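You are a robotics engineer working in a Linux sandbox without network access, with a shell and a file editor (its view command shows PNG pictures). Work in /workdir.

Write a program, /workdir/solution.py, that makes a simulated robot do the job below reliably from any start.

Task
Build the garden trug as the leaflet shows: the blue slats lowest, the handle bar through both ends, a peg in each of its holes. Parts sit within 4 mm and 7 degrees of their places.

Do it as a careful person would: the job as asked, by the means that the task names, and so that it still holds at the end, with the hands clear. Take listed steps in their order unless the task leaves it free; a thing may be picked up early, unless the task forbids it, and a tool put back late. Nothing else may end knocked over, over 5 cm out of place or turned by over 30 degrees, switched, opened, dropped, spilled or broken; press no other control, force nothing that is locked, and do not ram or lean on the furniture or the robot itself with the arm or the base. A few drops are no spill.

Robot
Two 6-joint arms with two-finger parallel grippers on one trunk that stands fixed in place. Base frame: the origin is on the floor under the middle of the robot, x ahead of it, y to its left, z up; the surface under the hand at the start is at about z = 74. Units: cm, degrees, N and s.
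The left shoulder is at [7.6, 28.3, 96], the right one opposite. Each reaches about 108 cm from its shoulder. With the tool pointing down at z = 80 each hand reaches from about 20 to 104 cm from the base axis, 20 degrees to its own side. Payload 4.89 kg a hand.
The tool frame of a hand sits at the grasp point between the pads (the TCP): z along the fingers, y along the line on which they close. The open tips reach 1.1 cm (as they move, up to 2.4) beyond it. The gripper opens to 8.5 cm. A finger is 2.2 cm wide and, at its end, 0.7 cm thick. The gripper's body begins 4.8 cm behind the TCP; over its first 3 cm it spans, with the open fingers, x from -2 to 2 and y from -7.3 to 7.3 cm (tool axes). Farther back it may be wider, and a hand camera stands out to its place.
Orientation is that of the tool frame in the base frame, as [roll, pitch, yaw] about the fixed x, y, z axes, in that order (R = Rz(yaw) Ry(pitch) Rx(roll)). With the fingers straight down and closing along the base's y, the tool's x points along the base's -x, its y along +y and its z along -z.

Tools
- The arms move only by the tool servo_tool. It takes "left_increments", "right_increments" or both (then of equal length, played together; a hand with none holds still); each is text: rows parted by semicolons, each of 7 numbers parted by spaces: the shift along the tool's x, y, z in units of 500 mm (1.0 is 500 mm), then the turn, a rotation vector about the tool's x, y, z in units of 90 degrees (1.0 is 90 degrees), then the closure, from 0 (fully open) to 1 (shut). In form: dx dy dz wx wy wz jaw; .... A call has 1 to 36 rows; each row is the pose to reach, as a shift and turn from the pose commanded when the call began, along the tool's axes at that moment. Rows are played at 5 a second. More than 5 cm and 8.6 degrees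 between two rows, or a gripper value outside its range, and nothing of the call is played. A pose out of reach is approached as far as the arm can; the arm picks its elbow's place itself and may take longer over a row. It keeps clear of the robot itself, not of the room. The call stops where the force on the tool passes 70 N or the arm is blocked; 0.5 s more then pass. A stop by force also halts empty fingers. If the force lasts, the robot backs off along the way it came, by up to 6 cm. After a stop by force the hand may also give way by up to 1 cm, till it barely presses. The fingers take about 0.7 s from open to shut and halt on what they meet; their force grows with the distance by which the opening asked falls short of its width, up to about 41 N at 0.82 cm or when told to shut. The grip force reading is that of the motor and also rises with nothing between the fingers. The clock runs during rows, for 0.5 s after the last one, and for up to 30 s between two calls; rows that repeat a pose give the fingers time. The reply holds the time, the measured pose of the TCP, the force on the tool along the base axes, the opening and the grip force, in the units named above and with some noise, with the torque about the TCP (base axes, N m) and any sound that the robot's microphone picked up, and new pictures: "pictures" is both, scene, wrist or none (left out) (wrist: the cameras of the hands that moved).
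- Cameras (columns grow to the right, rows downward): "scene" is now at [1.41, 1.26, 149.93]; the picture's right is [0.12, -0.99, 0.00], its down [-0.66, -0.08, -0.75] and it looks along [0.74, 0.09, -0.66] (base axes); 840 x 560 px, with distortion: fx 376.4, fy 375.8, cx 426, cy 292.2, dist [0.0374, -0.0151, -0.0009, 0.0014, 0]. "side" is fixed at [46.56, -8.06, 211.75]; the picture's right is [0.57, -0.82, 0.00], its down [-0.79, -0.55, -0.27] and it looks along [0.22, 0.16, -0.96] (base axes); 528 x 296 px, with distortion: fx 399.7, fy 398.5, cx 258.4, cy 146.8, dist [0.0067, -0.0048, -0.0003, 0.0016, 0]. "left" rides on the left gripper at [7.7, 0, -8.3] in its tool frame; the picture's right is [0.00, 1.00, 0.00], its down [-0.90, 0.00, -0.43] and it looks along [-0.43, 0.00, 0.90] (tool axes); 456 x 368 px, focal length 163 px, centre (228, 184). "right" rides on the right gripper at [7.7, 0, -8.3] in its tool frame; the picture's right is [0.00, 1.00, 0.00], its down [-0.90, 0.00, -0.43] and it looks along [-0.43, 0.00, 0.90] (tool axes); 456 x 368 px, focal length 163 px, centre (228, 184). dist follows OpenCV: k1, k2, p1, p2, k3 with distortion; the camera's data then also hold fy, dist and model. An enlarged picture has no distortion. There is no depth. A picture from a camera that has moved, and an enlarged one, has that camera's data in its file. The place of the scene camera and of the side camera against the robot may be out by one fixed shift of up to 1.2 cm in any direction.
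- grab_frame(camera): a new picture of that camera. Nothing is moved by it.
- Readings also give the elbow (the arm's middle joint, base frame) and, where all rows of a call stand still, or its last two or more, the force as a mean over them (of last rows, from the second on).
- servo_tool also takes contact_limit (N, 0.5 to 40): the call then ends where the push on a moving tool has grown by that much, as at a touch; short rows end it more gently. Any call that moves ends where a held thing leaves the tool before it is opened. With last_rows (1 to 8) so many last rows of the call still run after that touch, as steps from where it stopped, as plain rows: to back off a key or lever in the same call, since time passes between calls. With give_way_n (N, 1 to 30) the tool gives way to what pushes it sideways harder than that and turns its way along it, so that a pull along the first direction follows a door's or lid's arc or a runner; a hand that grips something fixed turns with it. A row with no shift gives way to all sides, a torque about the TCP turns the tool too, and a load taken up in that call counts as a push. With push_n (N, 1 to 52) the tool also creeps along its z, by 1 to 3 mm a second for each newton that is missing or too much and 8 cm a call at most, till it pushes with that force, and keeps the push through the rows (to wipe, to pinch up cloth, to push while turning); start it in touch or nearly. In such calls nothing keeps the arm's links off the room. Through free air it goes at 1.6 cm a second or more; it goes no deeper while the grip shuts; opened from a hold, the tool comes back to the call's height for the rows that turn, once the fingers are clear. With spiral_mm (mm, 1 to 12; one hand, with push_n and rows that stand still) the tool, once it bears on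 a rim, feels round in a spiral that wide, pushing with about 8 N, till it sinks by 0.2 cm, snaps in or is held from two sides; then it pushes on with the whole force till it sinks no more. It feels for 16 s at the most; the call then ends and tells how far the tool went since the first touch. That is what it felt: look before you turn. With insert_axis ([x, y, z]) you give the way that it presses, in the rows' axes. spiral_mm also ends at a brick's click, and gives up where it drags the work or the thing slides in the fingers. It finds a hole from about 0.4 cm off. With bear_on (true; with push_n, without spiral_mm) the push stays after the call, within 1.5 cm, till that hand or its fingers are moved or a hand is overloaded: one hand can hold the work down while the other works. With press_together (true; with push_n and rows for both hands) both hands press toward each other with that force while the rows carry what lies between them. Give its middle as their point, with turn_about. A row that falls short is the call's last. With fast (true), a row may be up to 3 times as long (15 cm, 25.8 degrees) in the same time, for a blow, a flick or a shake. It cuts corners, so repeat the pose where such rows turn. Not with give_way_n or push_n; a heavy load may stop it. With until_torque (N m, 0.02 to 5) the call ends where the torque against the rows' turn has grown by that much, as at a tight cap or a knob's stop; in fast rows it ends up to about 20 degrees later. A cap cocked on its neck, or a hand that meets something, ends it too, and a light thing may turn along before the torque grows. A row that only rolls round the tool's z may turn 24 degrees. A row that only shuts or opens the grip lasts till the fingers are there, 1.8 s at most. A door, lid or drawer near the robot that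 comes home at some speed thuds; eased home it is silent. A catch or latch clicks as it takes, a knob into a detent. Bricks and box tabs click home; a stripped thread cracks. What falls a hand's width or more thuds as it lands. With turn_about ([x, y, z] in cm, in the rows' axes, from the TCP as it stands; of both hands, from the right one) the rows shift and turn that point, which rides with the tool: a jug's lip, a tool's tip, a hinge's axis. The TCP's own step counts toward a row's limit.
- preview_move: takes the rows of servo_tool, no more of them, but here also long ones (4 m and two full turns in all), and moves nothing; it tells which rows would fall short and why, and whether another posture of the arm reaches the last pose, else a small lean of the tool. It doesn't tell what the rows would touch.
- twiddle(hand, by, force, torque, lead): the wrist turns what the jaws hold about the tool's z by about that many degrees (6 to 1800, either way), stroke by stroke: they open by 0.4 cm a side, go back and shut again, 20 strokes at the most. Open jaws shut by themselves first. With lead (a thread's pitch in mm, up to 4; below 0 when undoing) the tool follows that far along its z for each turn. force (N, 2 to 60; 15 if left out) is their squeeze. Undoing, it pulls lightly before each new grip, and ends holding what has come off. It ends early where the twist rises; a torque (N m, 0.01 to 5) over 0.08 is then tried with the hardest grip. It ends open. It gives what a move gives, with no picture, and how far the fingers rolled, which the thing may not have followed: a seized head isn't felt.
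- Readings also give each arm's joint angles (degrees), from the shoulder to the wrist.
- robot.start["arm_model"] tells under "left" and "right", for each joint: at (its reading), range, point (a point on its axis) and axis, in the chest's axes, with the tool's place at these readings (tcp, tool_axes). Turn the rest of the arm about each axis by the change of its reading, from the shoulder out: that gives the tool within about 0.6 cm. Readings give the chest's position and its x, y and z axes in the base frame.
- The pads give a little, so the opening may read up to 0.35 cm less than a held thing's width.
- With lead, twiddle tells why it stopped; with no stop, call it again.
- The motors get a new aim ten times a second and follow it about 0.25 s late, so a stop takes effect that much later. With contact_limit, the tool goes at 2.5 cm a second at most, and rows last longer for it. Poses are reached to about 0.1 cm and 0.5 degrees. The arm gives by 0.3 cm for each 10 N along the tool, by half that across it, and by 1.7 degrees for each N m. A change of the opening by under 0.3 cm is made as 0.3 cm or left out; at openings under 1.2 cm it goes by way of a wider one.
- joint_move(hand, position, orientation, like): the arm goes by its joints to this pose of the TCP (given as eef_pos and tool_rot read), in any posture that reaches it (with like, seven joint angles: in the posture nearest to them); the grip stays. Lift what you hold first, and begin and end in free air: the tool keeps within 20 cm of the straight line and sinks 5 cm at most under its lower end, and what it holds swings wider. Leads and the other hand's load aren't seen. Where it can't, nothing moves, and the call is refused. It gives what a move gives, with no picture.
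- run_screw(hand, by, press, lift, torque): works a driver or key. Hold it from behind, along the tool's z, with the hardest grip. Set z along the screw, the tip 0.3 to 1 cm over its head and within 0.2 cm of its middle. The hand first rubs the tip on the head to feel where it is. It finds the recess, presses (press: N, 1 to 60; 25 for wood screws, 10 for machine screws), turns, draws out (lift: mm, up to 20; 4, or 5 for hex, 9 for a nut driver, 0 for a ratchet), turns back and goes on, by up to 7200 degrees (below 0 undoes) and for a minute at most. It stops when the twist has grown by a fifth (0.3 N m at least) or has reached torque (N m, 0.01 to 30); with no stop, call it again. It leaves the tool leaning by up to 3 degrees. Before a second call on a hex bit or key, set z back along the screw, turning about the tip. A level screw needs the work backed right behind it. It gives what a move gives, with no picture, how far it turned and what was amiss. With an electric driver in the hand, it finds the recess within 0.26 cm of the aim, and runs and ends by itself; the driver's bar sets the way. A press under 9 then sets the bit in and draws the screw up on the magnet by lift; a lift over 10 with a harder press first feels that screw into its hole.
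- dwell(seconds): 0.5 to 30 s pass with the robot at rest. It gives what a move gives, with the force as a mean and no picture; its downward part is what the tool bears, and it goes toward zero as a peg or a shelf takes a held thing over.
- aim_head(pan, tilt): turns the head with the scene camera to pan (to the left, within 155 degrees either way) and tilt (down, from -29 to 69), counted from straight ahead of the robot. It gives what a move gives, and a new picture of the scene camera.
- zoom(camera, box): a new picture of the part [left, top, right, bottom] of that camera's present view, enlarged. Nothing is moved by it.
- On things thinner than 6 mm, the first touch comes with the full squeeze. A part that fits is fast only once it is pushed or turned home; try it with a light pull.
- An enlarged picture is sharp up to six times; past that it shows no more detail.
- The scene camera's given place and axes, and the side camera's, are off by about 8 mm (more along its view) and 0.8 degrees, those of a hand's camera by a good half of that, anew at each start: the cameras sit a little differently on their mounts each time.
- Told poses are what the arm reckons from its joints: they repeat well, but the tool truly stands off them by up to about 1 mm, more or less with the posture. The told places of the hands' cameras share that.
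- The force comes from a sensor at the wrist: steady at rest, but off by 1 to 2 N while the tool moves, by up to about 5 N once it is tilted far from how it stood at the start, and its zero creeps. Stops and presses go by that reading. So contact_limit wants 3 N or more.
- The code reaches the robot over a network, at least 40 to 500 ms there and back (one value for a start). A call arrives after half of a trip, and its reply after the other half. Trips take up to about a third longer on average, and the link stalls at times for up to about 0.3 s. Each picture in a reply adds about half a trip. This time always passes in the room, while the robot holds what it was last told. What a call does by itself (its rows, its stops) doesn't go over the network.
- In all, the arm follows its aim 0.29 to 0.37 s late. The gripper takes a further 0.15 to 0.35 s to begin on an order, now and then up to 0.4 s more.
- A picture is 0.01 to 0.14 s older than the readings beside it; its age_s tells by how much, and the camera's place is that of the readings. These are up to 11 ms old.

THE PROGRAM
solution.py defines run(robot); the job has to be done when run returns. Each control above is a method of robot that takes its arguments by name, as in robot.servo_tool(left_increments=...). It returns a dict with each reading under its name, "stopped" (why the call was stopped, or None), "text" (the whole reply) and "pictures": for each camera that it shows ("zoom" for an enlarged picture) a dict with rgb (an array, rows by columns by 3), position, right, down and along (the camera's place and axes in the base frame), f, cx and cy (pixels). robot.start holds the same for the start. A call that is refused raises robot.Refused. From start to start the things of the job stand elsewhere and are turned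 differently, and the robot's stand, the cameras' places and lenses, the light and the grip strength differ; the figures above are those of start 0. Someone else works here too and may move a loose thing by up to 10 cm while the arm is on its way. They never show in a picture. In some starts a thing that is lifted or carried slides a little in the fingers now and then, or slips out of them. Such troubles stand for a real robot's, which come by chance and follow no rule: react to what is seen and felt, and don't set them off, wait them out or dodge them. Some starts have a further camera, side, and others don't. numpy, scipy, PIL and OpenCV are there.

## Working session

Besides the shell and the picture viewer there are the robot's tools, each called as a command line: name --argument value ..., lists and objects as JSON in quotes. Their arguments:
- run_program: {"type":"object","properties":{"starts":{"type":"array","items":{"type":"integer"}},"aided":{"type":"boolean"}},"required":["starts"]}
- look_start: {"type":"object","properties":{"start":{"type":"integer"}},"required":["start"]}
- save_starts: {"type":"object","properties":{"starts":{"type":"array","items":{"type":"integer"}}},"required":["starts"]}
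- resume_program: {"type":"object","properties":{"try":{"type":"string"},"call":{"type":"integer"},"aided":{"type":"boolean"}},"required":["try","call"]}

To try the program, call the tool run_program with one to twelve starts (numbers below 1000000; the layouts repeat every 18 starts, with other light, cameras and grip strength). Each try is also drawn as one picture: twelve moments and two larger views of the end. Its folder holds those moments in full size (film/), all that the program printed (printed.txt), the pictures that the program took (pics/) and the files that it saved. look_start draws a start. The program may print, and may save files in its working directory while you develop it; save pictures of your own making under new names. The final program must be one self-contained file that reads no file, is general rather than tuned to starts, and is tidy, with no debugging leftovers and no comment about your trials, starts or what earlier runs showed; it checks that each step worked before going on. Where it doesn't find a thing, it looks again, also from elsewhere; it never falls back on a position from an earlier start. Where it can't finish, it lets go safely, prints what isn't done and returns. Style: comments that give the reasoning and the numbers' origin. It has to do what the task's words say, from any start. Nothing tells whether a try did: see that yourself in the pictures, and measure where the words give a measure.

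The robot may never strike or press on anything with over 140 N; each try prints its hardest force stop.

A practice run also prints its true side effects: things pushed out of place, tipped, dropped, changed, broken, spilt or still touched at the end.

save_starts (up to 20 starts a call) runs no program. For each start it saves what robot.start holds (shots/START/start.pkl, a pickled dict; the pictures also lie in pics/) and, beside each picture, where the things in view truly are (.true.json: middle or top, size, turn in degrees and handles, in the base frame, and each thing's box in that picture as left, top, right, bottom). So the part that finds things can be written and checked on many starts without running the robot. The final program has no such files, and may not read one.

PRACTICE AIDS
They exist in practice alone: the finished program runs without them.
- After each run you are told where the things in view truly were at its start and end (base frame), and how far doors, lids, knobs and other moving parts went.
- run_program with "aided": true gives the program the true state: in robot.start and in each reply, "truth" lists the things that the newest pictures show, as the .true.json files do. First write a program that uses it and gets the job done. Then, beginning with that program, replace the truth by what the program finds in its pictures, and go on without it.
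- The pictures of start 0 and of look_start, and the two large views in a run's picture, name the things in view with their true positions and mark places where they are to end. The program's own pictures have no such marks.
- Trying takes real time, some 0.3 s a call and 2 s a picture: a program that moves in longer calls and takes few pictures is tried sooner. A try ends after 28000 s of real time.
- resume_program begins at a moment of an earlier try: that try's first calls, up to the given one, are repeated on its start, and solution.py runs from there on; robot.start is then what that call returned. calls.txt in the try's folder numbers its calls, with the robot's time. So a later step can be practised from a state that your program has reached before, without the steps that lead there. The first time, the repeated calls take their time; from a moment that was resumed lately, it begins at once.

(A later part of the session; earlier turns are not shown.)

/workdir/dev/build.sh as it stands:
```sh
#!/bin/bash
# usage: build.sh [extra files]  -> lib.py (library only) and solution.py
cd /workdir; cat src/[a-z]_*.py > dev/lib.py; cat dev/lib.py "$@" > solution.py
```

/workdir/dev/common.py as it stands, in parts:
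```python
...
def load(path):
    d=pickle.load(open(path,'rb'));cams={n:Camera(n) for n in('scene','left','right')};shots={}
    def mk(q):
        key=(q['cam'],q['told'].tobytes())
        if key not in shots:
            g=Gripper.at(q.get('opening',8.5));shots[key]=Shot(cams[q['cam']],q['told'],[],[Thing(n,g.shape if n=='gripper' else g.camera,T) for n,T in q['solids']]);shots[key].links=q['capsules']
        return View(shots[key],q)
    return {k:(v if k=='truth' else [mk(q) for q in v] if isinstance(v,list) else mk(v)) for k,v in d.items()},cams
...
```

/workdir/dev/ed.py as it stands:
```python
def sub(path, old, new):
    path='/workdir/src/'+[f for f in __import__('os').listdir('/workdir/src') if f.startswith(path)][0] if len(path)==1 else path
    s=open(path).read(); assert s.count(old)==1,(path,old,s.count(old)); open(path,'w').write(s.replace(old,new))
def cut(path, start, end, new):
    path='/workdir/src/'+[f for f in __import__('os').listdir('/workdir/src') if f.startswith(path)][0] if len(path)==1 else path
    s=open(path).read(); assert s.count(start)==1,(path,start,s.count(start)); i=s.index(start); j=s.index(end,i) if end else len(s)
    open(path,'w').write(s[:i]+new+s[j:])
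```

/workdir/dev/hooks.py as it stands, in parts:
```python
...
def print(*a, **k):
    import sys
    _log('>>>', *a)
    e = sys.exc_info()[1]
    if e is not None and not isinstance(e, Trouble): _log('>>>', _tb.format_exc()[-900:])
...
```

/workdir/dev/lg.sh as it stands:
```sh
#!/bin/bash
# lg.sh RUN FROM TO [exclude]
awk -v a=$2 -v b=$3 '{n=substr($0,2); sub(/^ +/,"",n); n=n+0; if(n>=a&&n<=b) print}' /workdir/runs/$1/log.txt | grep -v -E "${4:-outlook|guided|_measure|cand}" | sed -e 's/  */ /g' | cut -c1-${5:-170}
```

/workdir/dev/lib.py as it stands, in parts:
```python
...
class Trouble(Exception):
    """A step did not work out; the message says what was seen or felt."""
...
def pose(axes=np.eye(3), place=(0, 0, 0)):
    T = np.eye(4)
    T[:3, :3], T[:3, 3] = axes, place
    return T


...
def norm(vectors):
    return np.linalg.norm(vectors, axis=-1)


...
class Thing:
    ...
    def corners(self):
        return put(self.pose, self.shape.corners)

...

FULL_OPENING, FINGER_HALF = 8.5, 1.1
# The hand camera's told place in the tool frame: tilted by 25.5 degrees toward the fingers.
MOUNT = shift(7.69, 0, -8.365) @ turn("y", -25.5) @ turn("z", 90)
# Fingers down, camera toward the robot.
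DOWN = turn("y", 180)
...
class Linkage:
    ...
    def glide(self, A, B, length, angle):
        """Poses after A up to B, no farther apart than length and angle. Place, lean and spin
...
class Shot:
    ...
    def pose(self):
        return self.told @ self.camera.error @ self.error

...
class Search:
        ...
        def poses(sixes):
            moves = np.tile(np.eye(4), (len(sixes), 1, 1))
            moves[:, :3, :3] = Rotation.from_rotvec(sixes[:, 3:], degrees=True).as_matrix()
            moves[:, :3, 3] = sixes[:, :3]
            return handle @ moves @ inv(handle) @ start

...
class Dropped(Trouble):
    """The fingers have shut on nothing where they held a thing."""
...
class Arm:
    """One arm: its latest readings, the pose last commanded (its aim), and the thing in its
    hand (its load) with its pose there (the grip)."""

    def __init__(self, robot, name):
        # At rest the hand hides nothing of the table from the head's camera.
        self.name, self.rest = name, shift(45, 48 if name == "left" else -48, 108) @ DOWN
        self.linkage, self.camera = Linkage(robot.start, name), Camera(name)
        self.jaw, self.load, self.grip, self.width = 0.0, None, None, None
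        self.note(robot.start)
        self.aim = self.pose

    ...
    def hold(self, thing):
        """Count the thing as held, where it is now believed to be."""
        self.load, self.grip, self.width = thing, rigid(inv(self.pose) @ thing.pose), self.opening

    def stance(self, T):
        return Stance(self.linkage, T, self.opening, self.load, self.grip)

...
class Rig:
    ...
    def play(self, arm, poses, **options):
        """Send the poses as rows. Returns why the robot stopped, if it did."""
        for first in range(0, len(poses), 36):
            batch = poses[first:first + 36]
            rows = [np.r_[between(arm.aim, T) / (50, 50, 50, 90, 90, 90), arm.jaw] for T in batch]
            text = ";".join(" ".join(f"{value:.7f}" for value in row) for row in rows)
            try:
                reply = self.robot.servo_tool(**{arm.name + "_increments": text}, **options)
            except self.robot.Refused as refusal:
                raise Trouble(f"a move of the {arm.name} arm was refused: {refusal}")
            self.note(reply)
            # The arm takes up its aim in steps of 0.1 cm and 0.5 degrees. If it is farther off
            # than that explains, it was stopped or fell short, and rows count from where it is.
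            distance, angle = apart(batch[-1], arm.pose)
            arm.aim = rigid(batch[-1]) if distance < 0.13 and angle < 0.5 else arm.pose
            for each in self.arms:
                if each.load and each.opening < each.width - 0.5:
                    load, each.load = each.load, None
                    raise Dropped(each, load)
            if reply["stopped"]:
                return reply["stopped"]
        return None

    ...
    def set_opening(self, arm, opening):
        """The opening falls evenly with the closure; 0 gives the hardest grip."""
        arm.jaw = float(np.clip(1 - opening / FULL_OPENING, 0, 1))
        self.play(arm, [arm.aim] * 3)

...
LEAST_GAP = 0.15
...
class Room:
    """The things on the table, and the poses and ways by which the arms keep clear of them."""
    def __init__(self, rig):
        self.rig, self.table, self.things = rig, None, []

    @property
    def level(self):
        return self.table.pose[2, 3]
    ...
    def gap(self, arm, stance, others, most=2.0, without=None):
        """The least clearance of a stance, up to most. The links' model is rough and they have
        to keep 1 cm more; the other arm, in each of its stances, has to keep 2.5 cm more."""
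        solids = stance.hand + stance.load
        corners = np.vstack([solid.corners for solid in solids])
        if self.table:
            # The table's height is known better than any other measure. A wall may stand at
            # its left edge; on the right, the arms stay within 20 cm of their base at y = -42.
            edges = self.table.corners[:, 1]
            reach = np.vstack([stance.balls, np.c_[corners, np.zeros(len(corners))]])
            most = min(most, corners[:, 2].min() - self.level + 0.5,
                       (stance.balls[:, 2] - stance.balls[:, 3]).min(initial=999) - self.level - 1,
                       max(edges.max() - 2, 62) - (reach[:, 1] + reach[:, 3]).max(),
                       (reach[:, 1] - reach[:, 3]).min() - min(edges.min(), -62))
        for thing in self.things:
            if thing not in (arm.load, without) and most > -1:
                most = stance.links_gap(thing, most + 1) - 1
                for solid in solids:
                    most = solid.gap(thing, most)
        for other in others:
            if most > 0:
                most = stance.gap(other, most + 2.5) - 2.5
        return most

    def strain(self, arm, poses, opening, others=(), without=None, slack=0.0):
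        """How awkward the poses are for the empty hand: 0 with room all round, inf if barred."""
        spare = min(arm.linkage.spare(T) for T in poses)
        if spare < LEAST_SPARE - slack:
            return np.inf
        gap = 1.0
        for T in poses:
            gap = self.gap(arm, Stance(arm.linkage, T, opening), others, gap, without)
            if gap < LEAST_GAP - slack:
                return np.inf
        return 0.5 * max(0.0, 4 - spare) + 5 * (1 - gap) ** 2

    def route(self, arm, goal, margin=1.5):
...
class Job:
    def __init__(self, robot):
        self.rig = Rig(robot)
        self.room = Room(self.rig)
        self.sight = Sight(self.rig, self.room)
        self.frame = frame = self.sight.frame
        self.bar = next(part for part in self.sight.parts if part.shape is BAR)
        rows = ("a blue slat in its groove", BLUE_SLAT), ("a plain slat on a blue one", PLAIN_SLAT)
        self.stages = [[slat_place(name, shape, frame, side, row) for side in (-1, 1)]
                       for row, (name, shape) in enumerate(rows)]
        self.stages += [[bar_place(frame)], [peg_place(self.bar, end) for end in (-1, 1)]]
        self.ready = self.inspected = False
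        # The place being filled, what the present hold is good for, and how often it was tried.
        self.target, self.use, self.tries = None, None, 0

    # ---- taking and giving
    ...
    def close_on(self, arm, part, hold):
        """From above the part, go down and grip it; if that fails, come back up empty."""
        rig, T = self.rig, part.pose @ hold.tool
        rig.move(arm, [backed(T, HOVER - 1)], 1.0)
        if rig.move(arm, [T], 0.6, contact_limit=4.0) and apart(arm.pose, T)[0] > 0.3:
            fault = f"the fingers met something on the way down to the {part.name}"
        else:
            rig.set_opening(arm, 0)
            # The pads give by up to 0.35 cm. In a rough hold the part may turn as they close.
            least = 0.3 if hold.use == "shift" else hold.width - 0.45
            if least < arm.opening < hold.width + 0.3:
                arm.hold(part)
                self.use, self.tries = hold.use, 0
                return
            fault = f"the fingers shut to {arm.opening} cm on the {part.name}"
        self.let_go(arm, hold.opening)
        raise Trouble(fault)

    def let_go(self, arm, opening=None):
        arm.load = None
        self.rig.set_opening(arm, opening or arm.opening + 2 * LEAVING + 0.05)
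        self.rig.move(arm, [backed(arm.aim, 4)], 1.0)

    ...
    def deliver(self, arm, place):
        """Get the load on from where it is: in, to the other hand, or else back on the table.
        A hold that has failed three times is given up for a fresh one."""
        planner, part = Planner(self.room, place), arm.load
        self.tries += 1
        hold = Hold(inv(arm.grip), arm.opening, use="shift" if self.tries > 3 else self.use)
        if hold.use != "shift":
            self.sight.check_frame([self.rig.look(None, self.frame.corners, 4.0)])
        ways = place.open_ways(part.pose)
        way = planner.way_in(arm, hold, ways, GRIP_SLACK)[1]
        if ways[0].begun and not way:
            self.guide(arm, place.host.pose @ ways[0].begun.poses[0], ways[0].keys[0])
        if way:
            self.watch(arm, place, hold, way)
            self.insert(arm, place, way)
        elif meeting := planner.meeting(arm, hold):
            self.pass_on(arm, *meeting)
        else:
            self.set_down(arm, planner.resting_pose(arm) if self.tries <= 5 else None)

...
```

View /workdir/runs/020_start11/o051_recognise.jpg

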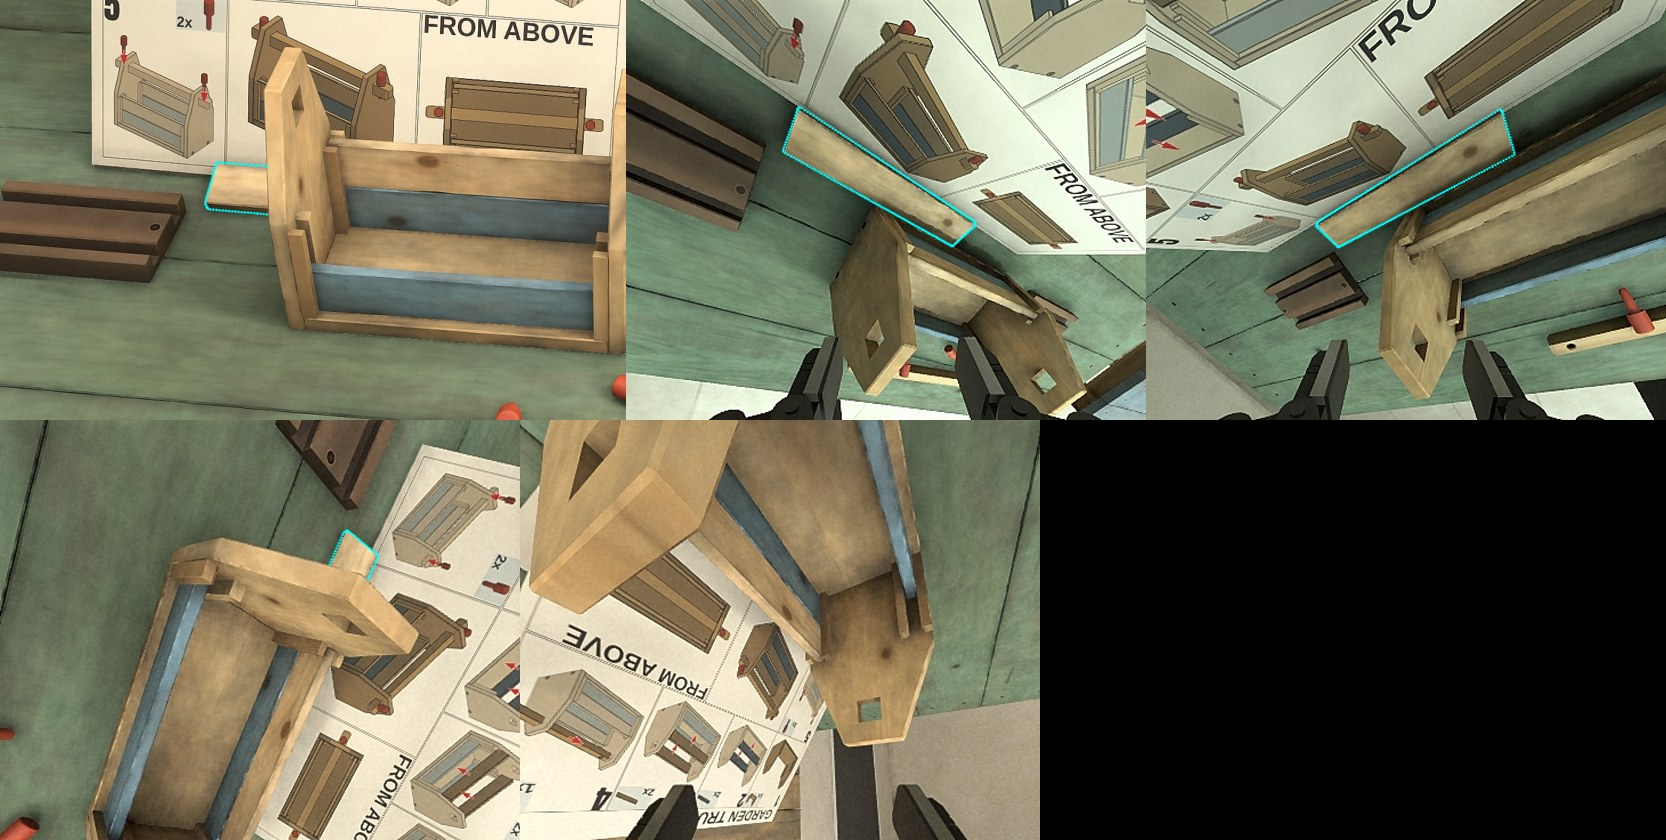

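```bash
cd /workdir/dev; cat > e22.py <<'E'
from ed import *
sub('b','''FULL_OPENING, FINGER_HALF = 8.5, 1.1
''','''FULL_OPENING, FINGER_HALF = 8.5, 1.1
# Under this opening the fingers are empty: the thinnest hold, a peg's shank, reads 0.45 at least.
EMPTY = 0.3
''')
sub('d','''    """One arm: its latest readings, the pose last commanded (its aim), and the thing in its
    hand (its load) with its pose there (the grip)."""
''','''    """One arm: its latest readings, the pose last commanded (its aim), and the thing in its
    hand (its load) with its pose there (the grip) and what that grip is good for (its use)."""
''')
sub('d','''        self.jaw, self.load, self.grip, self.width = 0.0, None, None, None
''','''        self.jaw, self.load, self.grip, self.width, self.use = 0.0, None, None, None, None
''')
sub('d','''    def stance(self, T):''','''    def check_load(self):
        """The fingers keep pressing, so their opening tells when the load has slipped."""
        if self.load and self.opening < EMPTY:
            load, self.load = self.load, None
            raise Dropped(self, load)
        if self.load and self.opening < self.width - 0.5:
            self.width, self.use = self.opening, "shift"
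            raise Trouble(f"the {self.load.name} has turned in the {self.name} hand")

    def stance(self, T):''')
sub('d','''                if each.load and each.opening < each.width - 0.5:
                    load, each.load = each.load, None
                    raise Dropped(each, load)
''','''                each.check_load()
''')
sub('h','''        # The place being filled, what the present hold is good for, and how often it was tried.
        self.target, self.use, self.tries = None, None, 0
''','''        # The place being filled, and how often that was tried with the present hold.
        self.target, self.tries = None, 0
''')
sub('h','''            least = 0.3 if hold.use''','''            least = EMPTY if hold.use''')
sub('h','''                self.use, self.tries = hold.use, 0
''','''                arm.use, self.tries = hold.use, 0
''')
sub('h','''if self.tries > 3 else self.use)''','''if self.tries > 3 else arm.use)''')
sub('h','''        self.let_go(arm, hold.opening)
        raise Trouble(fault)''','''        self.room.snags.append(T)
        self.let_go(arm, hold.opening)
        raise Trouble(fault)''')
sub('e','''        self.rig, self.table, self.things = rig, None, []
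''','''        self.rig, self.table, self.things = rig, None, []
        # Poses of the tool at which a grip has failed.
        self.snags = []
''')
sub('e','''            most = min(most, corners[:, 2].min() - self.level + 0.5,
''','''            height = corners[:, 2].min() - self.level
            most = min(most, height + 0.5, 4 * height + LEAST_GAP,
''')
sub('e','''        return 0.5 * max(0.0, 4 - spare) + 5 * (1 - gap) ** 2
''','''        failures = sum(norm(poses[0][:3, 3] - snag[:3, 3]) < 1.5 for snag in self.snags)
        return 0.5 * max(0.0, 4 - spare) + 5 * (1 - gap) ** 2 + 6 * failures
''')
E
python3 e22.py; grep -n "self.use\|\.use" ../src/*.py
cat > force_rand.py <<'E'
_R = dict(n=0, rng=None)
_tr0 = Room.travel
def _tr(self, arm, path):
    if _R['rng'] is None: _R['rng'] = np.random.default_rng(int(abs(self.rig.robot.start['left_eef_pos'][0]) * 100) + int(self.rig.head_picture['f'] * 10))
    if arm.load and path and _R['n'] < 4 and _R['rng'].random() < 0.33:
        _R['n'] += 1
        fine = [T for A, B in zip([arm.aim, *path], path) for T in arm.linkage.glide(A, B, 2.0, 6)]
        k = _R['rng'].integers(1, len(fine) + 1)
        self.rig.play(arm, fine[:k])
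        part, arm.load = arm.load, None
        print('forced drop', part.name, part.pose[:3, 3].round(1), f'{k}/{len(fine)}')
        w = arm.opening
        self.rig.set_opening(arm, w + 0.6); arm.load = part; self.rig.set_opening(arm, 0)
        print('still held')
        return self.rig.play(arm, fine[k:] + fine[-1:])
    _tr0(self, arm, path)
Room.travel = _tr
E
cd /workdir; dev/build.sh dev/debug.py dev/hooks.py dev/force_rand.py; cd dev; cat t_plan.py | head -30; time python3 t_plan.py 0 9 10 14 | tail -50
```

```text
../src/d_arms.py:23:        self.jaw, self.load, self.grip, self.width, self.use = 0.0, None, None, None, None
../src/d_arms.py:45:            self.width, self.use = self.opening, "shift"
../src/g_plan.py:22:        self.tool, self.width, self.cost, self.use = tool, width, cost, use
../src/g_plan.py:26:        return Hold(self.tool, self.width, self.cost + 4, self.use, TIGHT)
../src/g_plan.py:227:        for way in ways if hold.use == "fit" else ():
../src/g_plan.py:249:                least = cost + {"fit": 0.0, "pass": PASSING, "shift": SHIFTING}[hold.use]
../src/g_plan.py:302:        if own.use == "shift" or self.place.shape is PEG:
../src/h_job.py:43:            least = EMPTY if hold.use == "shift" else hold.width - 0.45
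../src/h_job.py:46:                arm.use, self.tries = hold.use, 0
../src/h_job.py:228:        hold = Hold(inv(arm.grip), arm.opening, use="shift" if self.tries > 3 else arm.use)
../src/h_job.py:229:        if hold.use != "shift":
from world import *
def carry(job,arm,part,hold,twin):
    part.pose=twin;arm.pose=arm.aim=twin@hold.tool;arm.opening=hold.width;arm.hold(part)
def chain(job,place,parts,depth=0):
    pl=Planner(job.room,place);plan=cheapest([(*pl.pick_up(p),p) for p in parts])
    if plan[0]==np.inf:
        t=time.time();d=pl.push(parts[0])
        if not d or depth>2: return 'NOPICK',parts[0]
        st=(d[2]-d[1])[:3,3];parts[0].pose=shift(*st-unit(st))@parts[0].pose
        return f'DRAG{st[:2]} {time.time()-t:.0f}s>'+chain(job,place,parts[:1],depth+1)[0],parts[0]
    cost,arm,hold,twin,way,part=plan;txt=f'{cost:.0f}{arm.name[0]}'
    if way: return txt,part
    carry(job,arm,part,hold,twin)
    if (m:=pl.meeting(arm,hold)):
        arm.load=None;arm.pose=arm.aim=arm.rest;return txt+'>pass',part
    T=pl.resting_pose(arm);arm.load=None;arm.pose=arm.aim=arm.rest
    if T is None: return txt+'>NOREST',part
    part.pose=T@arm.grip
    return txt+'>rest>'+(chain(job,place,[part],depth+1)[0] if depth<3 else 'LOOP'),part
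if __name__=='__main__':
  for n in map(int,sys.argv[1:]):
    job=world(n);out=[];t0=time.time()
    while places:=job.open_places():
        place=places[0]
        parts=[p for p in job.sight.parts if p.shape is place.shape and p.pose is not None and p.seat is None]
        if not parts: break
        txt,part=chain(job,place,parts);out.append(txt)
        part.pose=place.pose;job.note_seat(part,place)
    print(n,job.frame.pose[:2,3],round(heading(job.frame.pose)),out,round(time.time()-t0),flush=True)
0 [80.7 17.1] -92 ['4l', '5l', '4l', '6r', '2l', '6l', '9l'] 21
9 [91.1 17.6] -83 ['12l', '14r>pass', '10l', '16r>pass', '3l', '7r', '5l'] 33
10 [82.   9.3] 96 ['5l', '5r', '5l', '5r', '3r', '5r', '20r>rest>4l'] 41
14 [86.4 22. ] -101 ['5l', '7l', '5l', '14r>pass', '4r', '4l', '5l'] 36
real	2m11.298s
user	2m11.207s
sys	0m0.049s
```

run_program --starts '[13,11,14,15,16,17,20,21,22,24]'

```text
start 13: the program ran to its end; ended at 1173 s after 486 calls; force stops 0; side effects: none; picture: runs/021_start13/film.png
truly, at the start (base frame, cm): trug frame middle [83.3, 21.3, 83.0], turned -92.0 degrees; side slat middle [84.6, 47.5, 76.5], turned -90.0 degrees; side slat middle [84.6, -7.5, 76.5], turned -90.0 degrees; side slat middle [89.4, 47.5, 76.5], turned -90.0 degrees; side slat middle [89.4, -7.5, 76.5], turned -90.0 degrees; handle bar middle [72.6, 25.5, 75.0], turned -89.0 degrees; locking peg middle [95.1, 20.5, 76.5], turned 56.0 degrees; locking peg middle [99.3, -11.9, 76.5], turned -94.0 degrees
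truly, at the end (base frame, cm): trug frame middle [83.3, 21.2, 83.0], turned -92.0 degrees; side slat middle [88.0, 21.1, 77.1], turned 88.0 degrees; side slat middle [78.6, 21.3, 77.1], turned 88.0 degrees; side slat middle [88.0, 21.1, 80.9], turned 88.0 degrees; side slat middle [78.7, 21.4, 80.9], turned -92.0 degrees; handle bar middle [83.2, 21.2, 88.9], turned -92.0 degrees; locking peg middle [82.8, 8.3, 89.6], turned 113.0 degrees; locking peg middle [83.7, 34.2, 89.6], turned 12.0 degrees
[ 81] >>> forced drop blue slat [74.2 13.5 87.3] 46/51
[ 84] >>> Trouble: the blue slat slipped out of the left hand.
[110] >>> forced drop blue slat [63.9  8.  83. ] 20/20
[113] >>> Trouble: the blue slat slipped out of the right hand.
[291] >>> forced drop peg [85.  36.9 99.5] 15/29
[294] >>> Trouble: the peg slipped out of the left hand.
[424] >>> forced drop peg [66.5 32.1 78.1] 20/48
[427] >>> Trouble: the peg slipped out of the left hand.

start 11: the program ran to its end; ended at 1816 s after 614 calls; force stops 0; side effects: none; picture: runs/021_start11/film.png
truly, at the start (base frame, cm): trug frame middle [85.4, 22.2, 83.0], turned -89.0 degrees; side slat middle [84.6, 52.5, 76.5], turned -90.0 degrees; side slat middle [84.6, -2.5, 76.5], turned -90.0 degrees; side slat middle [89.4, 52.5, 76.5], turned -90.0 degrees; side slat middle [89.4, -2.5, 76.5], turned -90.0 degrees; handle bar middle [68.8, 10.4, 75.0], turned -86.0 degrees; locking peg middle [73.5, 17.4, 76.5], turned -34.0 degrees; locking peg middle [73.3, 13.6, 76.5], turned 168.0 degrees
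truly, at the end (base frame, cm): trug frame middle [85.3, 22.2, 83.0], turned -90.0 degrees; side slat middle [90.0, 22.4, 77.1], turned -90.0 degrees; side slat middle [80.6, 22.2, 77.1], turned -89.0 degrees; side slat middle [90.0, 22.3, 80.9], turned 90.0 degrees; side slat middle [80.6, 22.2, 80.9], turned 91.0 degrees; handle bar middle [85.3, 22.2, 88.9], turned 91.0 degrees; locking peg middle [85.1, 35.2, 89.6], turned -73.0 degrees; locking peg middle [85.4, 9.3, 89.6], turned 166.0 degrees
[ 77] >>> forced drop blue slat [76.9 23.1 85.4] 56/64
[ 80] >>> Trouble: the blue slat slipped out of the left hand.
[132] >>> forced drop blue slat [76.9 22.4 88.3] 21/24
[135] >>> Trouble: the blue slat slipped out of the left hand.
[284] >>> forced drop plain slat [86.2 52.1 81.5] 16/52
[287] >>> Trouble: the plain slat slipped out of the left hand.
[346] >>> Trouble: the plain slat is not where it was.
[374] >>> forced drop plain slat [74.5  5.  87.6] 12/72
[377] >>> Trouble: the plain slat slipped out of the left hand.
solution.py:2426: UserWarning: Gimbal lock detected. Setting third angle to zero since it is not possible to uniquely determine all angles.
  if after: after(self, r, _time.process_time() - t0, *a, **k)

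start 14: the program ran to its end; ended at 1451 s after 516 calls; force stops 0; side effects: none; picture: runs/021_start14/film.png
truly, at the start (base frame, cm): trug frame middle [86.4, 22.0, 83.0], turned -101.0 degrees; side slat middle [84.6, 47.5, 76.5], turned -90.0 degrees; side slat middle [84.6, -7.5, 76.5], turned -90.0 degrees; side slat middle [89.4, 47.5, 76.5], turned -90.0 degrees; side slat middle [89.4, -7.5, 76.5], turned -90.0 degrees; handle bar middle [67.4, 30.5, 75.0], turned 98.0 degrees; locking peg middle [74.3, 21.7, 76.5], turned 32.0 degrees; locking peg middle [75.4, 3.8, 76.5], turned -93.0 degrees
truly, at the end (base frame, cm): trug frame middle [86.4, 22.0, 83.0], turned -101.0 degrees; side slat middle [81.8, 22.9, 77.1], turned 79.0 degrees; side slat middle [90.9, 21.0, 77.1], turned -101.0 degrees; side slat middle [87.3, 21.8, 75.6], turned -101.0 degrees; side slat middle [91.1, 21.2, 80.9], turned -101.0 degrees; handle bar middle [67.4, 30.5, 75.0], turned 98.0 degrees; locking peg middle [74.3, 21.7, 76.5], turned 32.0 degrees; locking peg middle [75.4, 3.8, 76.5], turned -93.0 degrees
[ 45] >>> forced drop blue slat [90.2 38.1 99.1] 14/26
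[ 48] >>> Trouble: the blue slat slipped out of the left hand.
[148] >>> forced drop blue slat [64.1  0.7 79.5] 3/17
[151] >>> Trouble: the blue slat slipped out of the right hand.
[192] >>> forced drop blue slat [63.1  8.4 83.7] 16/37
[195] >>> Trouble: the blue slat slipped out of the left hand.
[269] >>> forced drop plain slat [89.7 21.4 93.5] 26/28
[272] >>> Trouble: the plain slat slipped out of the left hand.
[457] >>> Trouble: there is nothing to be seen that makes a plain slat on a blue one.
[516] >>> Trouble: there is nothing to be seen that makes a plain slat on a blue one.
[516] >>> Not done: a plain slat on a blue one.
[516] >>> Not done: the bar through both ends.
[516] >>> Not done: a peg in the bar.
[516] >>> Not done: a peg in the bar.

start 15: the program ran to its end; ended at 1468 s after 521 calls; force stops 0; side effects: none; picture: runs/021_start15/film.png
truly, at the start (base frame, cm): trug frame middle [79.5, 10.9, 83.0], turned -90.0 degrees; side slat middle [84.6, 37.5, 76.5], turned -90.0 degrees; side slat middle [84.6, -17.5, 76.5], turned -90.0 degrees; side slat middle [89.4, 37.5, 76.5], turned -90.0 degrees; side slat middle [89.4, -17.5, 76.5], turned -90.0 degrees; handle bar middle [71.0, 10.0, 75.0], turned -90.0 degrees; locking peg middle [64.0, -3.1, 76.5], turned 164.0 degrees; locking peg middle [93.5, 0.2, 76.5], turned 16.0 degrees
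truly, at the end (base frame, cm): trug frame middle [79.5, 11.0, 83.0], turned -90.0 degrees; side slat middle [74.8, 11.0, 77.1], turned -90.0 degrees; side slat middle [84.3, 11.0, 77.1], turned 90.0 degrees; side slat middle [84.2, 11.0, 80.9], turned 90.0 degrees; side slat middle [74.8, 11.0, 80.9], turned -90.0 degrees; handle bar middle [79.6, 11.0, 88.9], turned -90.0 degrees; locking peg middle [79.7, 24.1, 89.6], turned 104.0 degrees; locking peg middle [79.5, -2.0, 89.6], turned 32.0 degrees
[ 56] >>> forced drop blue slat [83.4 36.7 82.2] 7/60
[ 59] >>> Trouble: the blue slat slipped out of the left hand.
[ 98] >>> Trouble: the blue slat slipped out of the right hand.
[128] >>> forced drop blue slat [60.4 13.7 81.7] 30/35
[131] >>> Trouble: the blue slat slipped out of the left hand.
[216] >>> forced drop blue slat [62.6  9.  81.9] 7/11
[219] >>> Trouble: the blue slat slipped out of the left hand.
[293] >>> forced drop plain slat [86.7 24.  90.4] 40/48
[296] >>> Trouble: the plain slat slipped out of the left hand.
[358] >>> Trouble: the plain slat slipped out of the right hand.

start 16: the program ran to its end; ended at 2239 s after 648 calls; force stops 0; side effects: none; picture: runs/021_start16/film.png
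truly, at the start (base frame, cm): trug frame middle [82.1, 15.6, 83.0], turned -76.0 degrees; side slat middle [79.6, 42.5, 76.5], turned -90.0 degrees; side slat middle [79.6, -12.5, 76.5], turned -90.0 degrees; side slat middle [84.4, 42.5, 76.5], turned -90.0 degrees; side slat middle [84.4, -12.5, 76.5], turned -90.0 degrees; handle bar middle [62.9, 22.9, 75.0], turned -86.0 degrees; locking peg middle [55.4, -8.7, 76.5], turned -165.0 degrees; locking peg middle [75.7, -24.2, 76.5], turned -14.0 degrees
truly, at the end (base frame, cm): trug frame middle [82.1, 15.6, 83.0], turned -76.0 degrees; side slat middle [86.6, 16.7, 77.1], turned 104.0 degrees; side slat middle [77.5, 14.5, 77.1], turned 104.0 degrees; side slat middle [86.6, 16.7, 80.9], turned 103.0 degrees; side slat middle [81.4, 15.5, 75.6], turned -78.0 degrees; handle bar middle [62.9, 22.9, 75.0], turned -86.0 degrees; locking peg middle [55.4, -8.7, 76.5], turned -165.0 degrees; locking peg middle [75.7, -24.2, 76.5], turned -14.0 degrees
[110] >>> forced drop plain slat [85.  39.3 85.2] 35/50
[113] >>> Trouble: the plain slat slipped out of the left hand.
[140] >>> forced drop plain slat [85.3 34.1 89.2] 5/15
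[143] >>> Trouble: the plain slat slipped out of the left hand.
[171] >>> forced drop plain slat [82.9 -0.7 95.8] 13/25
[174] >>> Trouble: the plain slat slipped out of the left hand.
[215] >>> forced drop plain slat [81.7 15.6 94.7] 14/19
[218] >>> Trouble: the plain slat slipped out of the left hand.
[505] >>> Trouble: there is nothing to be seen that makes a plain slat on a blue one.
[576] >>> Trouble: there is nothing to be seen that makes a plain slat on a blue one.
[648] >>> Trouble: there is nothing to be seen that makes a plain slat on a blue one.
[648] >>> Not done: a plain slat on a blue one.
[648] >>> Not done: the bar through both ends.
[648] >>> Not done: a peg in the bar.
[648] >>> Not done: a peg in the bar.

start 17: the program ran to its end; ended at 633 s after 283 calls; force stops 0; side effects: none; picture: runs/021_start17/film.png
truly, at the start (base frame, cm): trug frame middle [79.8, 9.3, 83.0], turned -89.0 degrees; side slat middle [79.6, 37.5, 76.5], turned -90.0 degrees; side slat middle [79.6, -17.5, 76.5], turned -90.0 degrees; side slat middle [84.4, 37.5, 76.5], turned -90.0 degrees; side slat middle [84.4, -17.5, 76.5], turned -90.0 degrees; handle bar middle [68.4, 9.0, 75.0], turned -90.0 degrees; locking peg middle [61.3, -18.6, 76.5], turned 44.0 degrees; locking peg middle [64.7, 0.8, 76.5], turned 78.0 degrees
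truly, at the end (base frame, cm): trug frame middle [79.8, 9.3, 83.0], turned -89.0 degrees; side slat middle [84.4, 9.4, 77.1], turned 90.0 degrees; side slat middle [75.1, 9.3, 77.1], turned 91.0 degrees; side slat middle [84.4, 9.4, 80.9], turned 90.0 degrees; side slat middle [75.0, 9.3, 80.9], turned -90.0 degrees; handle bar middle [79.8, 9.3, 88.9], turned 91.0 degrees; locking peg middle [79.9, -3.6, 89.6], turned 119.0 degrees; locking peg middle [79.6, 22.3, 89.6], turned 16.0 degrees

start 20: the program ran to its end; ended at 570 s after 276 calls; force stops 0; side effects: none; picture: runs/021_start20/film.png
truly, at the start (base frame, cm): trug frame middle [72.5, 21.5, 83.0], turned -92.0 degrees; side slat middle [69.6, 47.5, 76.5], turned -90.0 degrees; side slat middle [69.6, -7.5, 76.5], turned -90.0 degrees; side slat middle [74.4, 47.5, 76.5], turned -90.0 degrees; side slat middle [74.4, -7.5, 76.5], turned -90.0 degrees; handle bar middle [58.9, 19.3, 75.0], turned -102.0 degrees; locking peg middle [63.3, 41.6, 76.5], turned 113.0 degrees; locking peg middle [85.4, -4.6, 76.5], turned 110.0 degrees
truly, at the end (base frame, cm): trug frame middle [72.5, 21.5, 83.0], turned -92.0 degrees; side slat middle [77.2, 21.4, 77.1], turned 88.0 degrees; side slat middle [67.8, 21.6, 77.1], turned -92.0 degrees; side slat middle [77.2, 21.4, 80.9], turned 88.0 degrees; side slat middle [67.8, 21.7, 80.9], turned -92.0 degrees; handle bar middle [72.5, 21.5, 88.9], turned -92.0 degrees; locking peg middle [72.9, 34.6, 89.6], turned -169.0 degrees; locking peg middle [72.0, 8.6, 89.6], turned -173.0 degrees

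start 21: the program ran to its end; ended at 705 s after 315 calls; force stops 0; side effects: none; picture: runs/021_start21/film.png
truly, at the start (base frame, cm): trug frame middle [81.8, 5.7, 83.0], turned -75.0 degrees; side slat middle [84.6, 32.5, 76.5], turned -90.0 degrees; side slat middle [84.6, -22.5, 76.5], turned -90.0 degrees; side slat middle [89.4, 32.5, 76.5], turned -90.0 degrees; side slat middle [89.4, -22.5, 76.5], turned -90.0 degrees; handle bar middle [65.2, 10.7, 75.0], turned 94.0 degrees; locking peg middle [77.6, -29.2, 76.5], turned 84.0 degrees; locking peg middle [61.1, -9.9, 76.5], turned 16.0 degrees
truly, at the end (base frame, cm): trug frame middle [81.8, 5.7, 83.0], turned -76.0 degrees; side slat middle [86.4, 6.8, 77.1], turned -75.0 degrees; side slat middle [77.2, 4.5, 77.1], turned -76.0 degrees; side slat middle [86.3, 6.8, 80.9], turned 104.0 degrees; side slat middle [77.2, 4.5, 80.9], turned -75.0 degrees; handle bar middle [81.8, 5.6, 88.9], turned -76.0 degrees; locking peg middle [78.5, 18.1, 89.6], turned 54.0 degrees; locking peg middle [85.0, -6.9, 89.6], turned -75.0 degrees
[ 79] >>> forced drop blue slat [74.   0.3 90.2] 18/22
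[ 82] >>> Trouble: the blue slat slipped out of the right hand.

start 22: the program ran to its end; ended at 1623 s after 446 calls; force stops 0; side effects: none; picture: runs/021_start22/film.png
truly, at the start (base frame, cm): trug frame middle [73.1, 17.5, 83.0], turned -93.0 degrees; side slat middle [74.6, 47.5, 76.5], turned -90.0 degrees; side slat middle [74.6, -7.5, 76.5], turned -90.0 degrees; side slat middle [79.4, 47.5, 76.5], turned -90.0 degrees; side slat middle [79.4, -7.5, 76.5], turned -90.0 degrees; handle bar middle [56.6, -0.9, 75.0], turned 68.0 degrees; locking peg middle [83.6, 33.2, 76.5], turned 52.0 degrees; locking peg middle [85.1, 3.0, 76.5], turned 136.0 degrees
truly, at the end (base frame, cm): trug frame middle [73.1, 17.5, 83.0], turned -93.0 degrees; side slat middle [77.8, 17.3, 77.1], turned 87.0 degrees; side slat middle [58.9, 29.1, 74.4], turned 90.0 degrees; side slat middle [79.4, 47.5, 76.5], turned -90.0 degrees; side slat middle [79.4, -7.5, 76.5], turned -90.0 degrees; handle bar middle [56.7, -1.0, 75.0], turned 68.0 degrees; locking peg middle [83.6, 33.2, 76.5], turned 52.0 degrees; locking peg middle [85.1, 3.0, 76.5], turned 136.0 degrees
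[102] >>> forced drop blue slat [61.7 13.  91.2] 23/29
[105] >>> Trouble: the blue slat slipped out of the left hand.
[155] >>> forced drop blue slat [62.7 16.2 83.5] 11/49
[158] >>> Trouble: the blue slat slipped out of the left hand.
[213] >>> forced drop blue slat [57.6 10.  81.9] 24/28
[216] >>> Trouble: the blue slat slipped out of the left hand.
[244] >>> Trouble: the right arm has no clear way.
[246] >>> forced drop blue slat [59.   8.  83.1] 1/1
[249] >>> Trouble: the blue slat slipped out of the left hand.
[302] >>> Trouble: the fingers met something on the way down to the blue slat.
[330] >>> Trouble: the right arm has no clear way.
[333] >>> Trouble: the right arm has no clear way.
[336] >>> Trouble: the right arm has no clear way.
[367] >>> Trouble: the right arm has no clear way.
[370] >>> Trouble: the right arm has no clear way.
[373] >>> Trouble: the right arm has no clear way.
[404] >>> Trouble: the right arm has no clear way.
[407] >>> Trouble: the right arm has no clear way.
[410] >>> Trouble: the right arm has no clear way.
[441] >>> Trouble: the right arm has no clear way.
[446] >>> Not done: a blue slat in its groove.
[446] >>> Not done: a plain slat on a blue one.
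[446] >>> Not done: a plain slat on a blue one.
[446] >>> Not done: the bar through both ends.
[446] >>> Not done: a peg in the bar.
[446] >>> Not done: a peg in the bar.

start 24: the program ran to its end; ended at 883 s after 395 calls; force stops 0; side effects: none; picture: runs/021_start24/film.png
truly, at the start (base frame, cm): trug frame middle [79.1, 22.0, 83.0], turned -90.0 degrees; side slat middle [79.6, 47.5, 76.5], turned -90.0 degrees; side slat middle [79.6, -7.5, 76.5], turned -90.0 degrees; side slat middle [84.4, 47.5, 76.5], turned -90.0 degrees; side slat middle [84.4, -7.5, 76.5], turned -90.0 degrees; handle bar middle [66.3, 24.9, 75.0], turned -102.0 degrees; locking peg middle [91.5, -6.9, 76.5], turned -28.0 degrees; locking peg middle [89.6, 5.6, 76.5], turned 142.0 degrees
truly, at the end (base frame, cm): trug frame middle [79.1, 22.0, 83.0], turned -90.0 degrees; side slat middle [74.4, 22.0, 77.1], turned 91.0 degrees; side slat middle [83.8, 22.1, 77.1], turned 91.0 degrees; side slat middle [83.8, 22.2, 80.9], turned 91.0 degrees; side slat middle [74.4, 22.0, 80.9], turned 91.0 degrees; handle bar middle [79.1, 21.9, 88.9], turned -89.0 degrees; locking peg middle [79.2, 9.0, 89.6], turned 47.0 degrees; locking peg middle [79.0, 34.9, 89.6], turned -94.0 degrees
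[ 44] >>> forced drop blue slat [82.9 43.9 85.6] 23/49
[ 47] >>> Trouble: the blue slat slipped out of the left hand.
[ 73] >>> Trouble: the blue slat slipped out of the left hand.
[338] >>> forced drop peg [75.9  4.4 88.2] 22/55
[341] >>> Trouble: the peg slipped out of the left hand.
```

```bash
df -h /workdir | tail -1
```

```text
/dev/vda        252G   13G   69G  16% /
```

```bash
cd /workdir; dev/lg.sh 021_start22 236 345 'outlook|guided|_measure|cand|lack|confirm|_recognise.jpg b' 200| head -50; ls runs/021_start22/*.pkl; grep -c "no clear way" runs/0[12]*/log.txt | grep -v ":0"; cat dev/t_route.py | head -30
```

```text
[239 711s] took left 3.8 [-0.2 -1.6 -0.1]
[241 713s] meeting ('[61.34 10.91 84.43] rpy[135. -0.1 30. ]', '[4. 0. 1.99] rpy[180. 0. 180.]') cpu 0.1
[241 713s] route left [[51.0, 17.0, 82.0], [53.0, 6.0, 82.0], [61.0, 11.0, 84.0]] cpu 1.1
[244 729s] route right None cpu 18.3
[244 729s] route right None cpu 18.4
[244 729s] >>> Trouble: the right arm has no clear way.
[245 729s] meeting ('[61.34 10.91 84.43] rpy[135. -0.1 30. ]', '[4. 0. 1.99] rpy[180. 0. 180.]') cpu 0.1
[245 729s] route left [[61.0, 11.0, 84.0]] cpu 0.2
[246 760s] >>> forced drop blue slat [59. 8. 83.1] 1/1
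[248 764s] lose blue slat [59.04 7.99 83.06] rpy[ -45. -0.2 -149.7]
[249 766s] >>> Trouble: the blue slat slipped out of the left hand.
[264 806s] RECOGNISE blue slat [59.04 7.99] [56.35 12.51 75.45] rpy[ 125.7 0.2 -154.8] o050_recognise.jpg cpu 6.7
[264 806s] plan blue slat [56.35 12.51 75.45] -> [68.42 17.76 77.1 ] 20.82 left shift [ 3.1 0.82 -0.59] rpy[54.3 -0. -0. ] INDIRECT cpu 0.4
[272 827s] took left 3.56 [ 0.3 -0.4 -0.3]
[273 830s] meeting None cpu 0.0
[273 830s] resting [54.04 25.08 76.55] rpy[180. -0.1 89.8] cpu 0.0
[273 830s] route left [[54.0, 25.0, 80.0]] cpu 0.4
[277 844s] lose blue slat [54.02 21.98 75.53] rpy[126. -0.2 90.2]
[293 890s] RECOGNISE blue slat [54.02 21.98] [53.96 21.99 74.39] rpy[ 89.4 0.2 -90.5] o054_recognise.jpg cpu 6.3
[293 890s] plan blue slat [53.96 21.99 74.39] -> [68.39 17.75 77.1 ] 11.01 left pass [ 3.5 -1.89 0. ] rpy[ 90. 0. 180.] INDIRECT cpu 1.5
[300 911s] STOP servo_tool stopped in row 9 (left hand): the force on the tool changed by as much as was asked; the commanded pose now lies on the row's line, as far along as the tool got [('left', [-
[302 915s] lose blue slat [53.92 21.93 74.35] rpy[-90.6 0.2 -90.6]
[302 915s] >>> Trouble: the fingers met something on the way down to the blue slat.
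[318 963s] RECOGNISE blue slat [53.92 21.93] [51.1 17.64 74.4 ] rpy[90.6 -0.2 91. ] o058_recognise.jpg cpu 6.4
[318 963s] plan blue slat [51.1 17.64 74.4 ] -> [68.39 17.76 77.1 ] 10.96 left pass [ 3.5 -1.89 0. ] rpy[ 90. 0. 180.] INDIRECT cpu 1.7
[326 987s] took left 3.8 [-0.7 -0.3 2. ]
[328 990s] meeting ('[61.32 10.98 84.38] rpy[-135. -0.1 -150. ]', '[4. 0. 1.99] rpy[180. 0. 180.]') cpu 0.1
[328 990s] route left [[61.0, 11.0, 84.0]] cpu 0.3
[330 998s] route right None cpu 21.9
[330 998s] route right None cpu 18.1
[330 998s] >>> Trouble: the right arm has no clear way.
[331 998s] meeting ('[61.31 10.98 84.38] rpy[-135. -0.1 -149.8]', '[4. 0. 1.99] rpy[180. 0. 180.]') cpu 0.1
[331 998s] route left [[61.0, 11.0, 84.0]] cpu 0.2
[333 1032s] route right None cpu 18.0
[333 1032s] route right None cpu 19.3
[333 1032s] >>> Trouble: the right arm has no clear way.
[334 1032s] meeting ('[61.31 10.98 84.38] rpy[-135. -0.1 -149.8]', '[4. 0. 1.99] rpy[180. 0. 180.]') cpu 0.1
[334 1032s] route left [[61.0, 11.0, 84.0]] cpu 0.2
[336 1065s] route right None cpu 22.5
[336 1065s] route right None cpu 22.4
[336 1065s] >>> Trouble: the right arm has no clear way.
[336 1065s] meeting None cpu 0.0
[336 1065s] resting [59.04 25.51 76.52] rpy[-180. 0.1 90.2] cpu 0.0
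[336 1065s] route left [[56.0, 20.0, 84.0], [59.0, 26.0, 80.0]] cpu 0.5
[340 1110s] lose blue slat [58.94 29.04 74.47] rpy[-90.1 0.1 90.3]
runs/021_start22/d0046_rec.pkl
runs/021_start22/d0058_rec.pkl
runs/021_start22/d0121_rec.pkl
runs/021_start22/d0132_rec.pkl
runs/021_start22/d0144_rec.pkl
runs/021_start22/d0174_pick.pkl
runs/021_start22/d0174_rec.pkl
runs/021_start22/d0202_rec.pkl
runs/021_start22/d0231_rec.pkl
runs/021_start22/d0244_route.pkl
runs/021_start22/d0264_pick.pkl
runs/021_start22/d0264_rec.pkl
runs/021_start22/d0293_rec.pkl
runs/021_start22/d0318_rec.pkl
runs/021_start22/d0330_route.pkl
runs/021_start22/d0333_route.pkl
runs/021_start22/d0336_route.pkl
runs/021_start22/d0355_rec.pkl
runs/021_start22/d0367_route.pkl
runs/010_start4/log.txt:19
runs/011_start4/log.txt:3
runs/019_start0/log.txt:1
runs/019_start3/log.txt:3
runs/020_start0/log.txt:1
runs/021_start22/log.txt:11
import sys; sys.path.insert(0,'/workdir/dev')
import replay,numpy as np
sys.path.insert(0,'/workdir')
import os;os.chdir('/workdir/tmp')
import solution as S
J={}
S._wrap(S.Job,'__init__',after=lambda s,*a:J.update(j=s))
def r(s,res,dt,arm,goal,*a,**k):
    if res is None:
        oth=[s.rig.other(arm).bare()]
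        for T in (arm.aim,goal):
            st=arm.stance(T);print('END',S._fmt(T),arm.linkage.spare(T),s.gap(arm,st,oth),[(t.name,round(min(x.gap(t,2) for x in st.hand+st.load),2),round(st.links_gap(t,3),2)) for t in s.things],st.gap(oth[0],5))
        raise replay.Done
S._wrap(S.Room,'route',after=r)
os.chdir('/workdir');replay.replay(sys.argv[1],int(sys.argv[2]))
```

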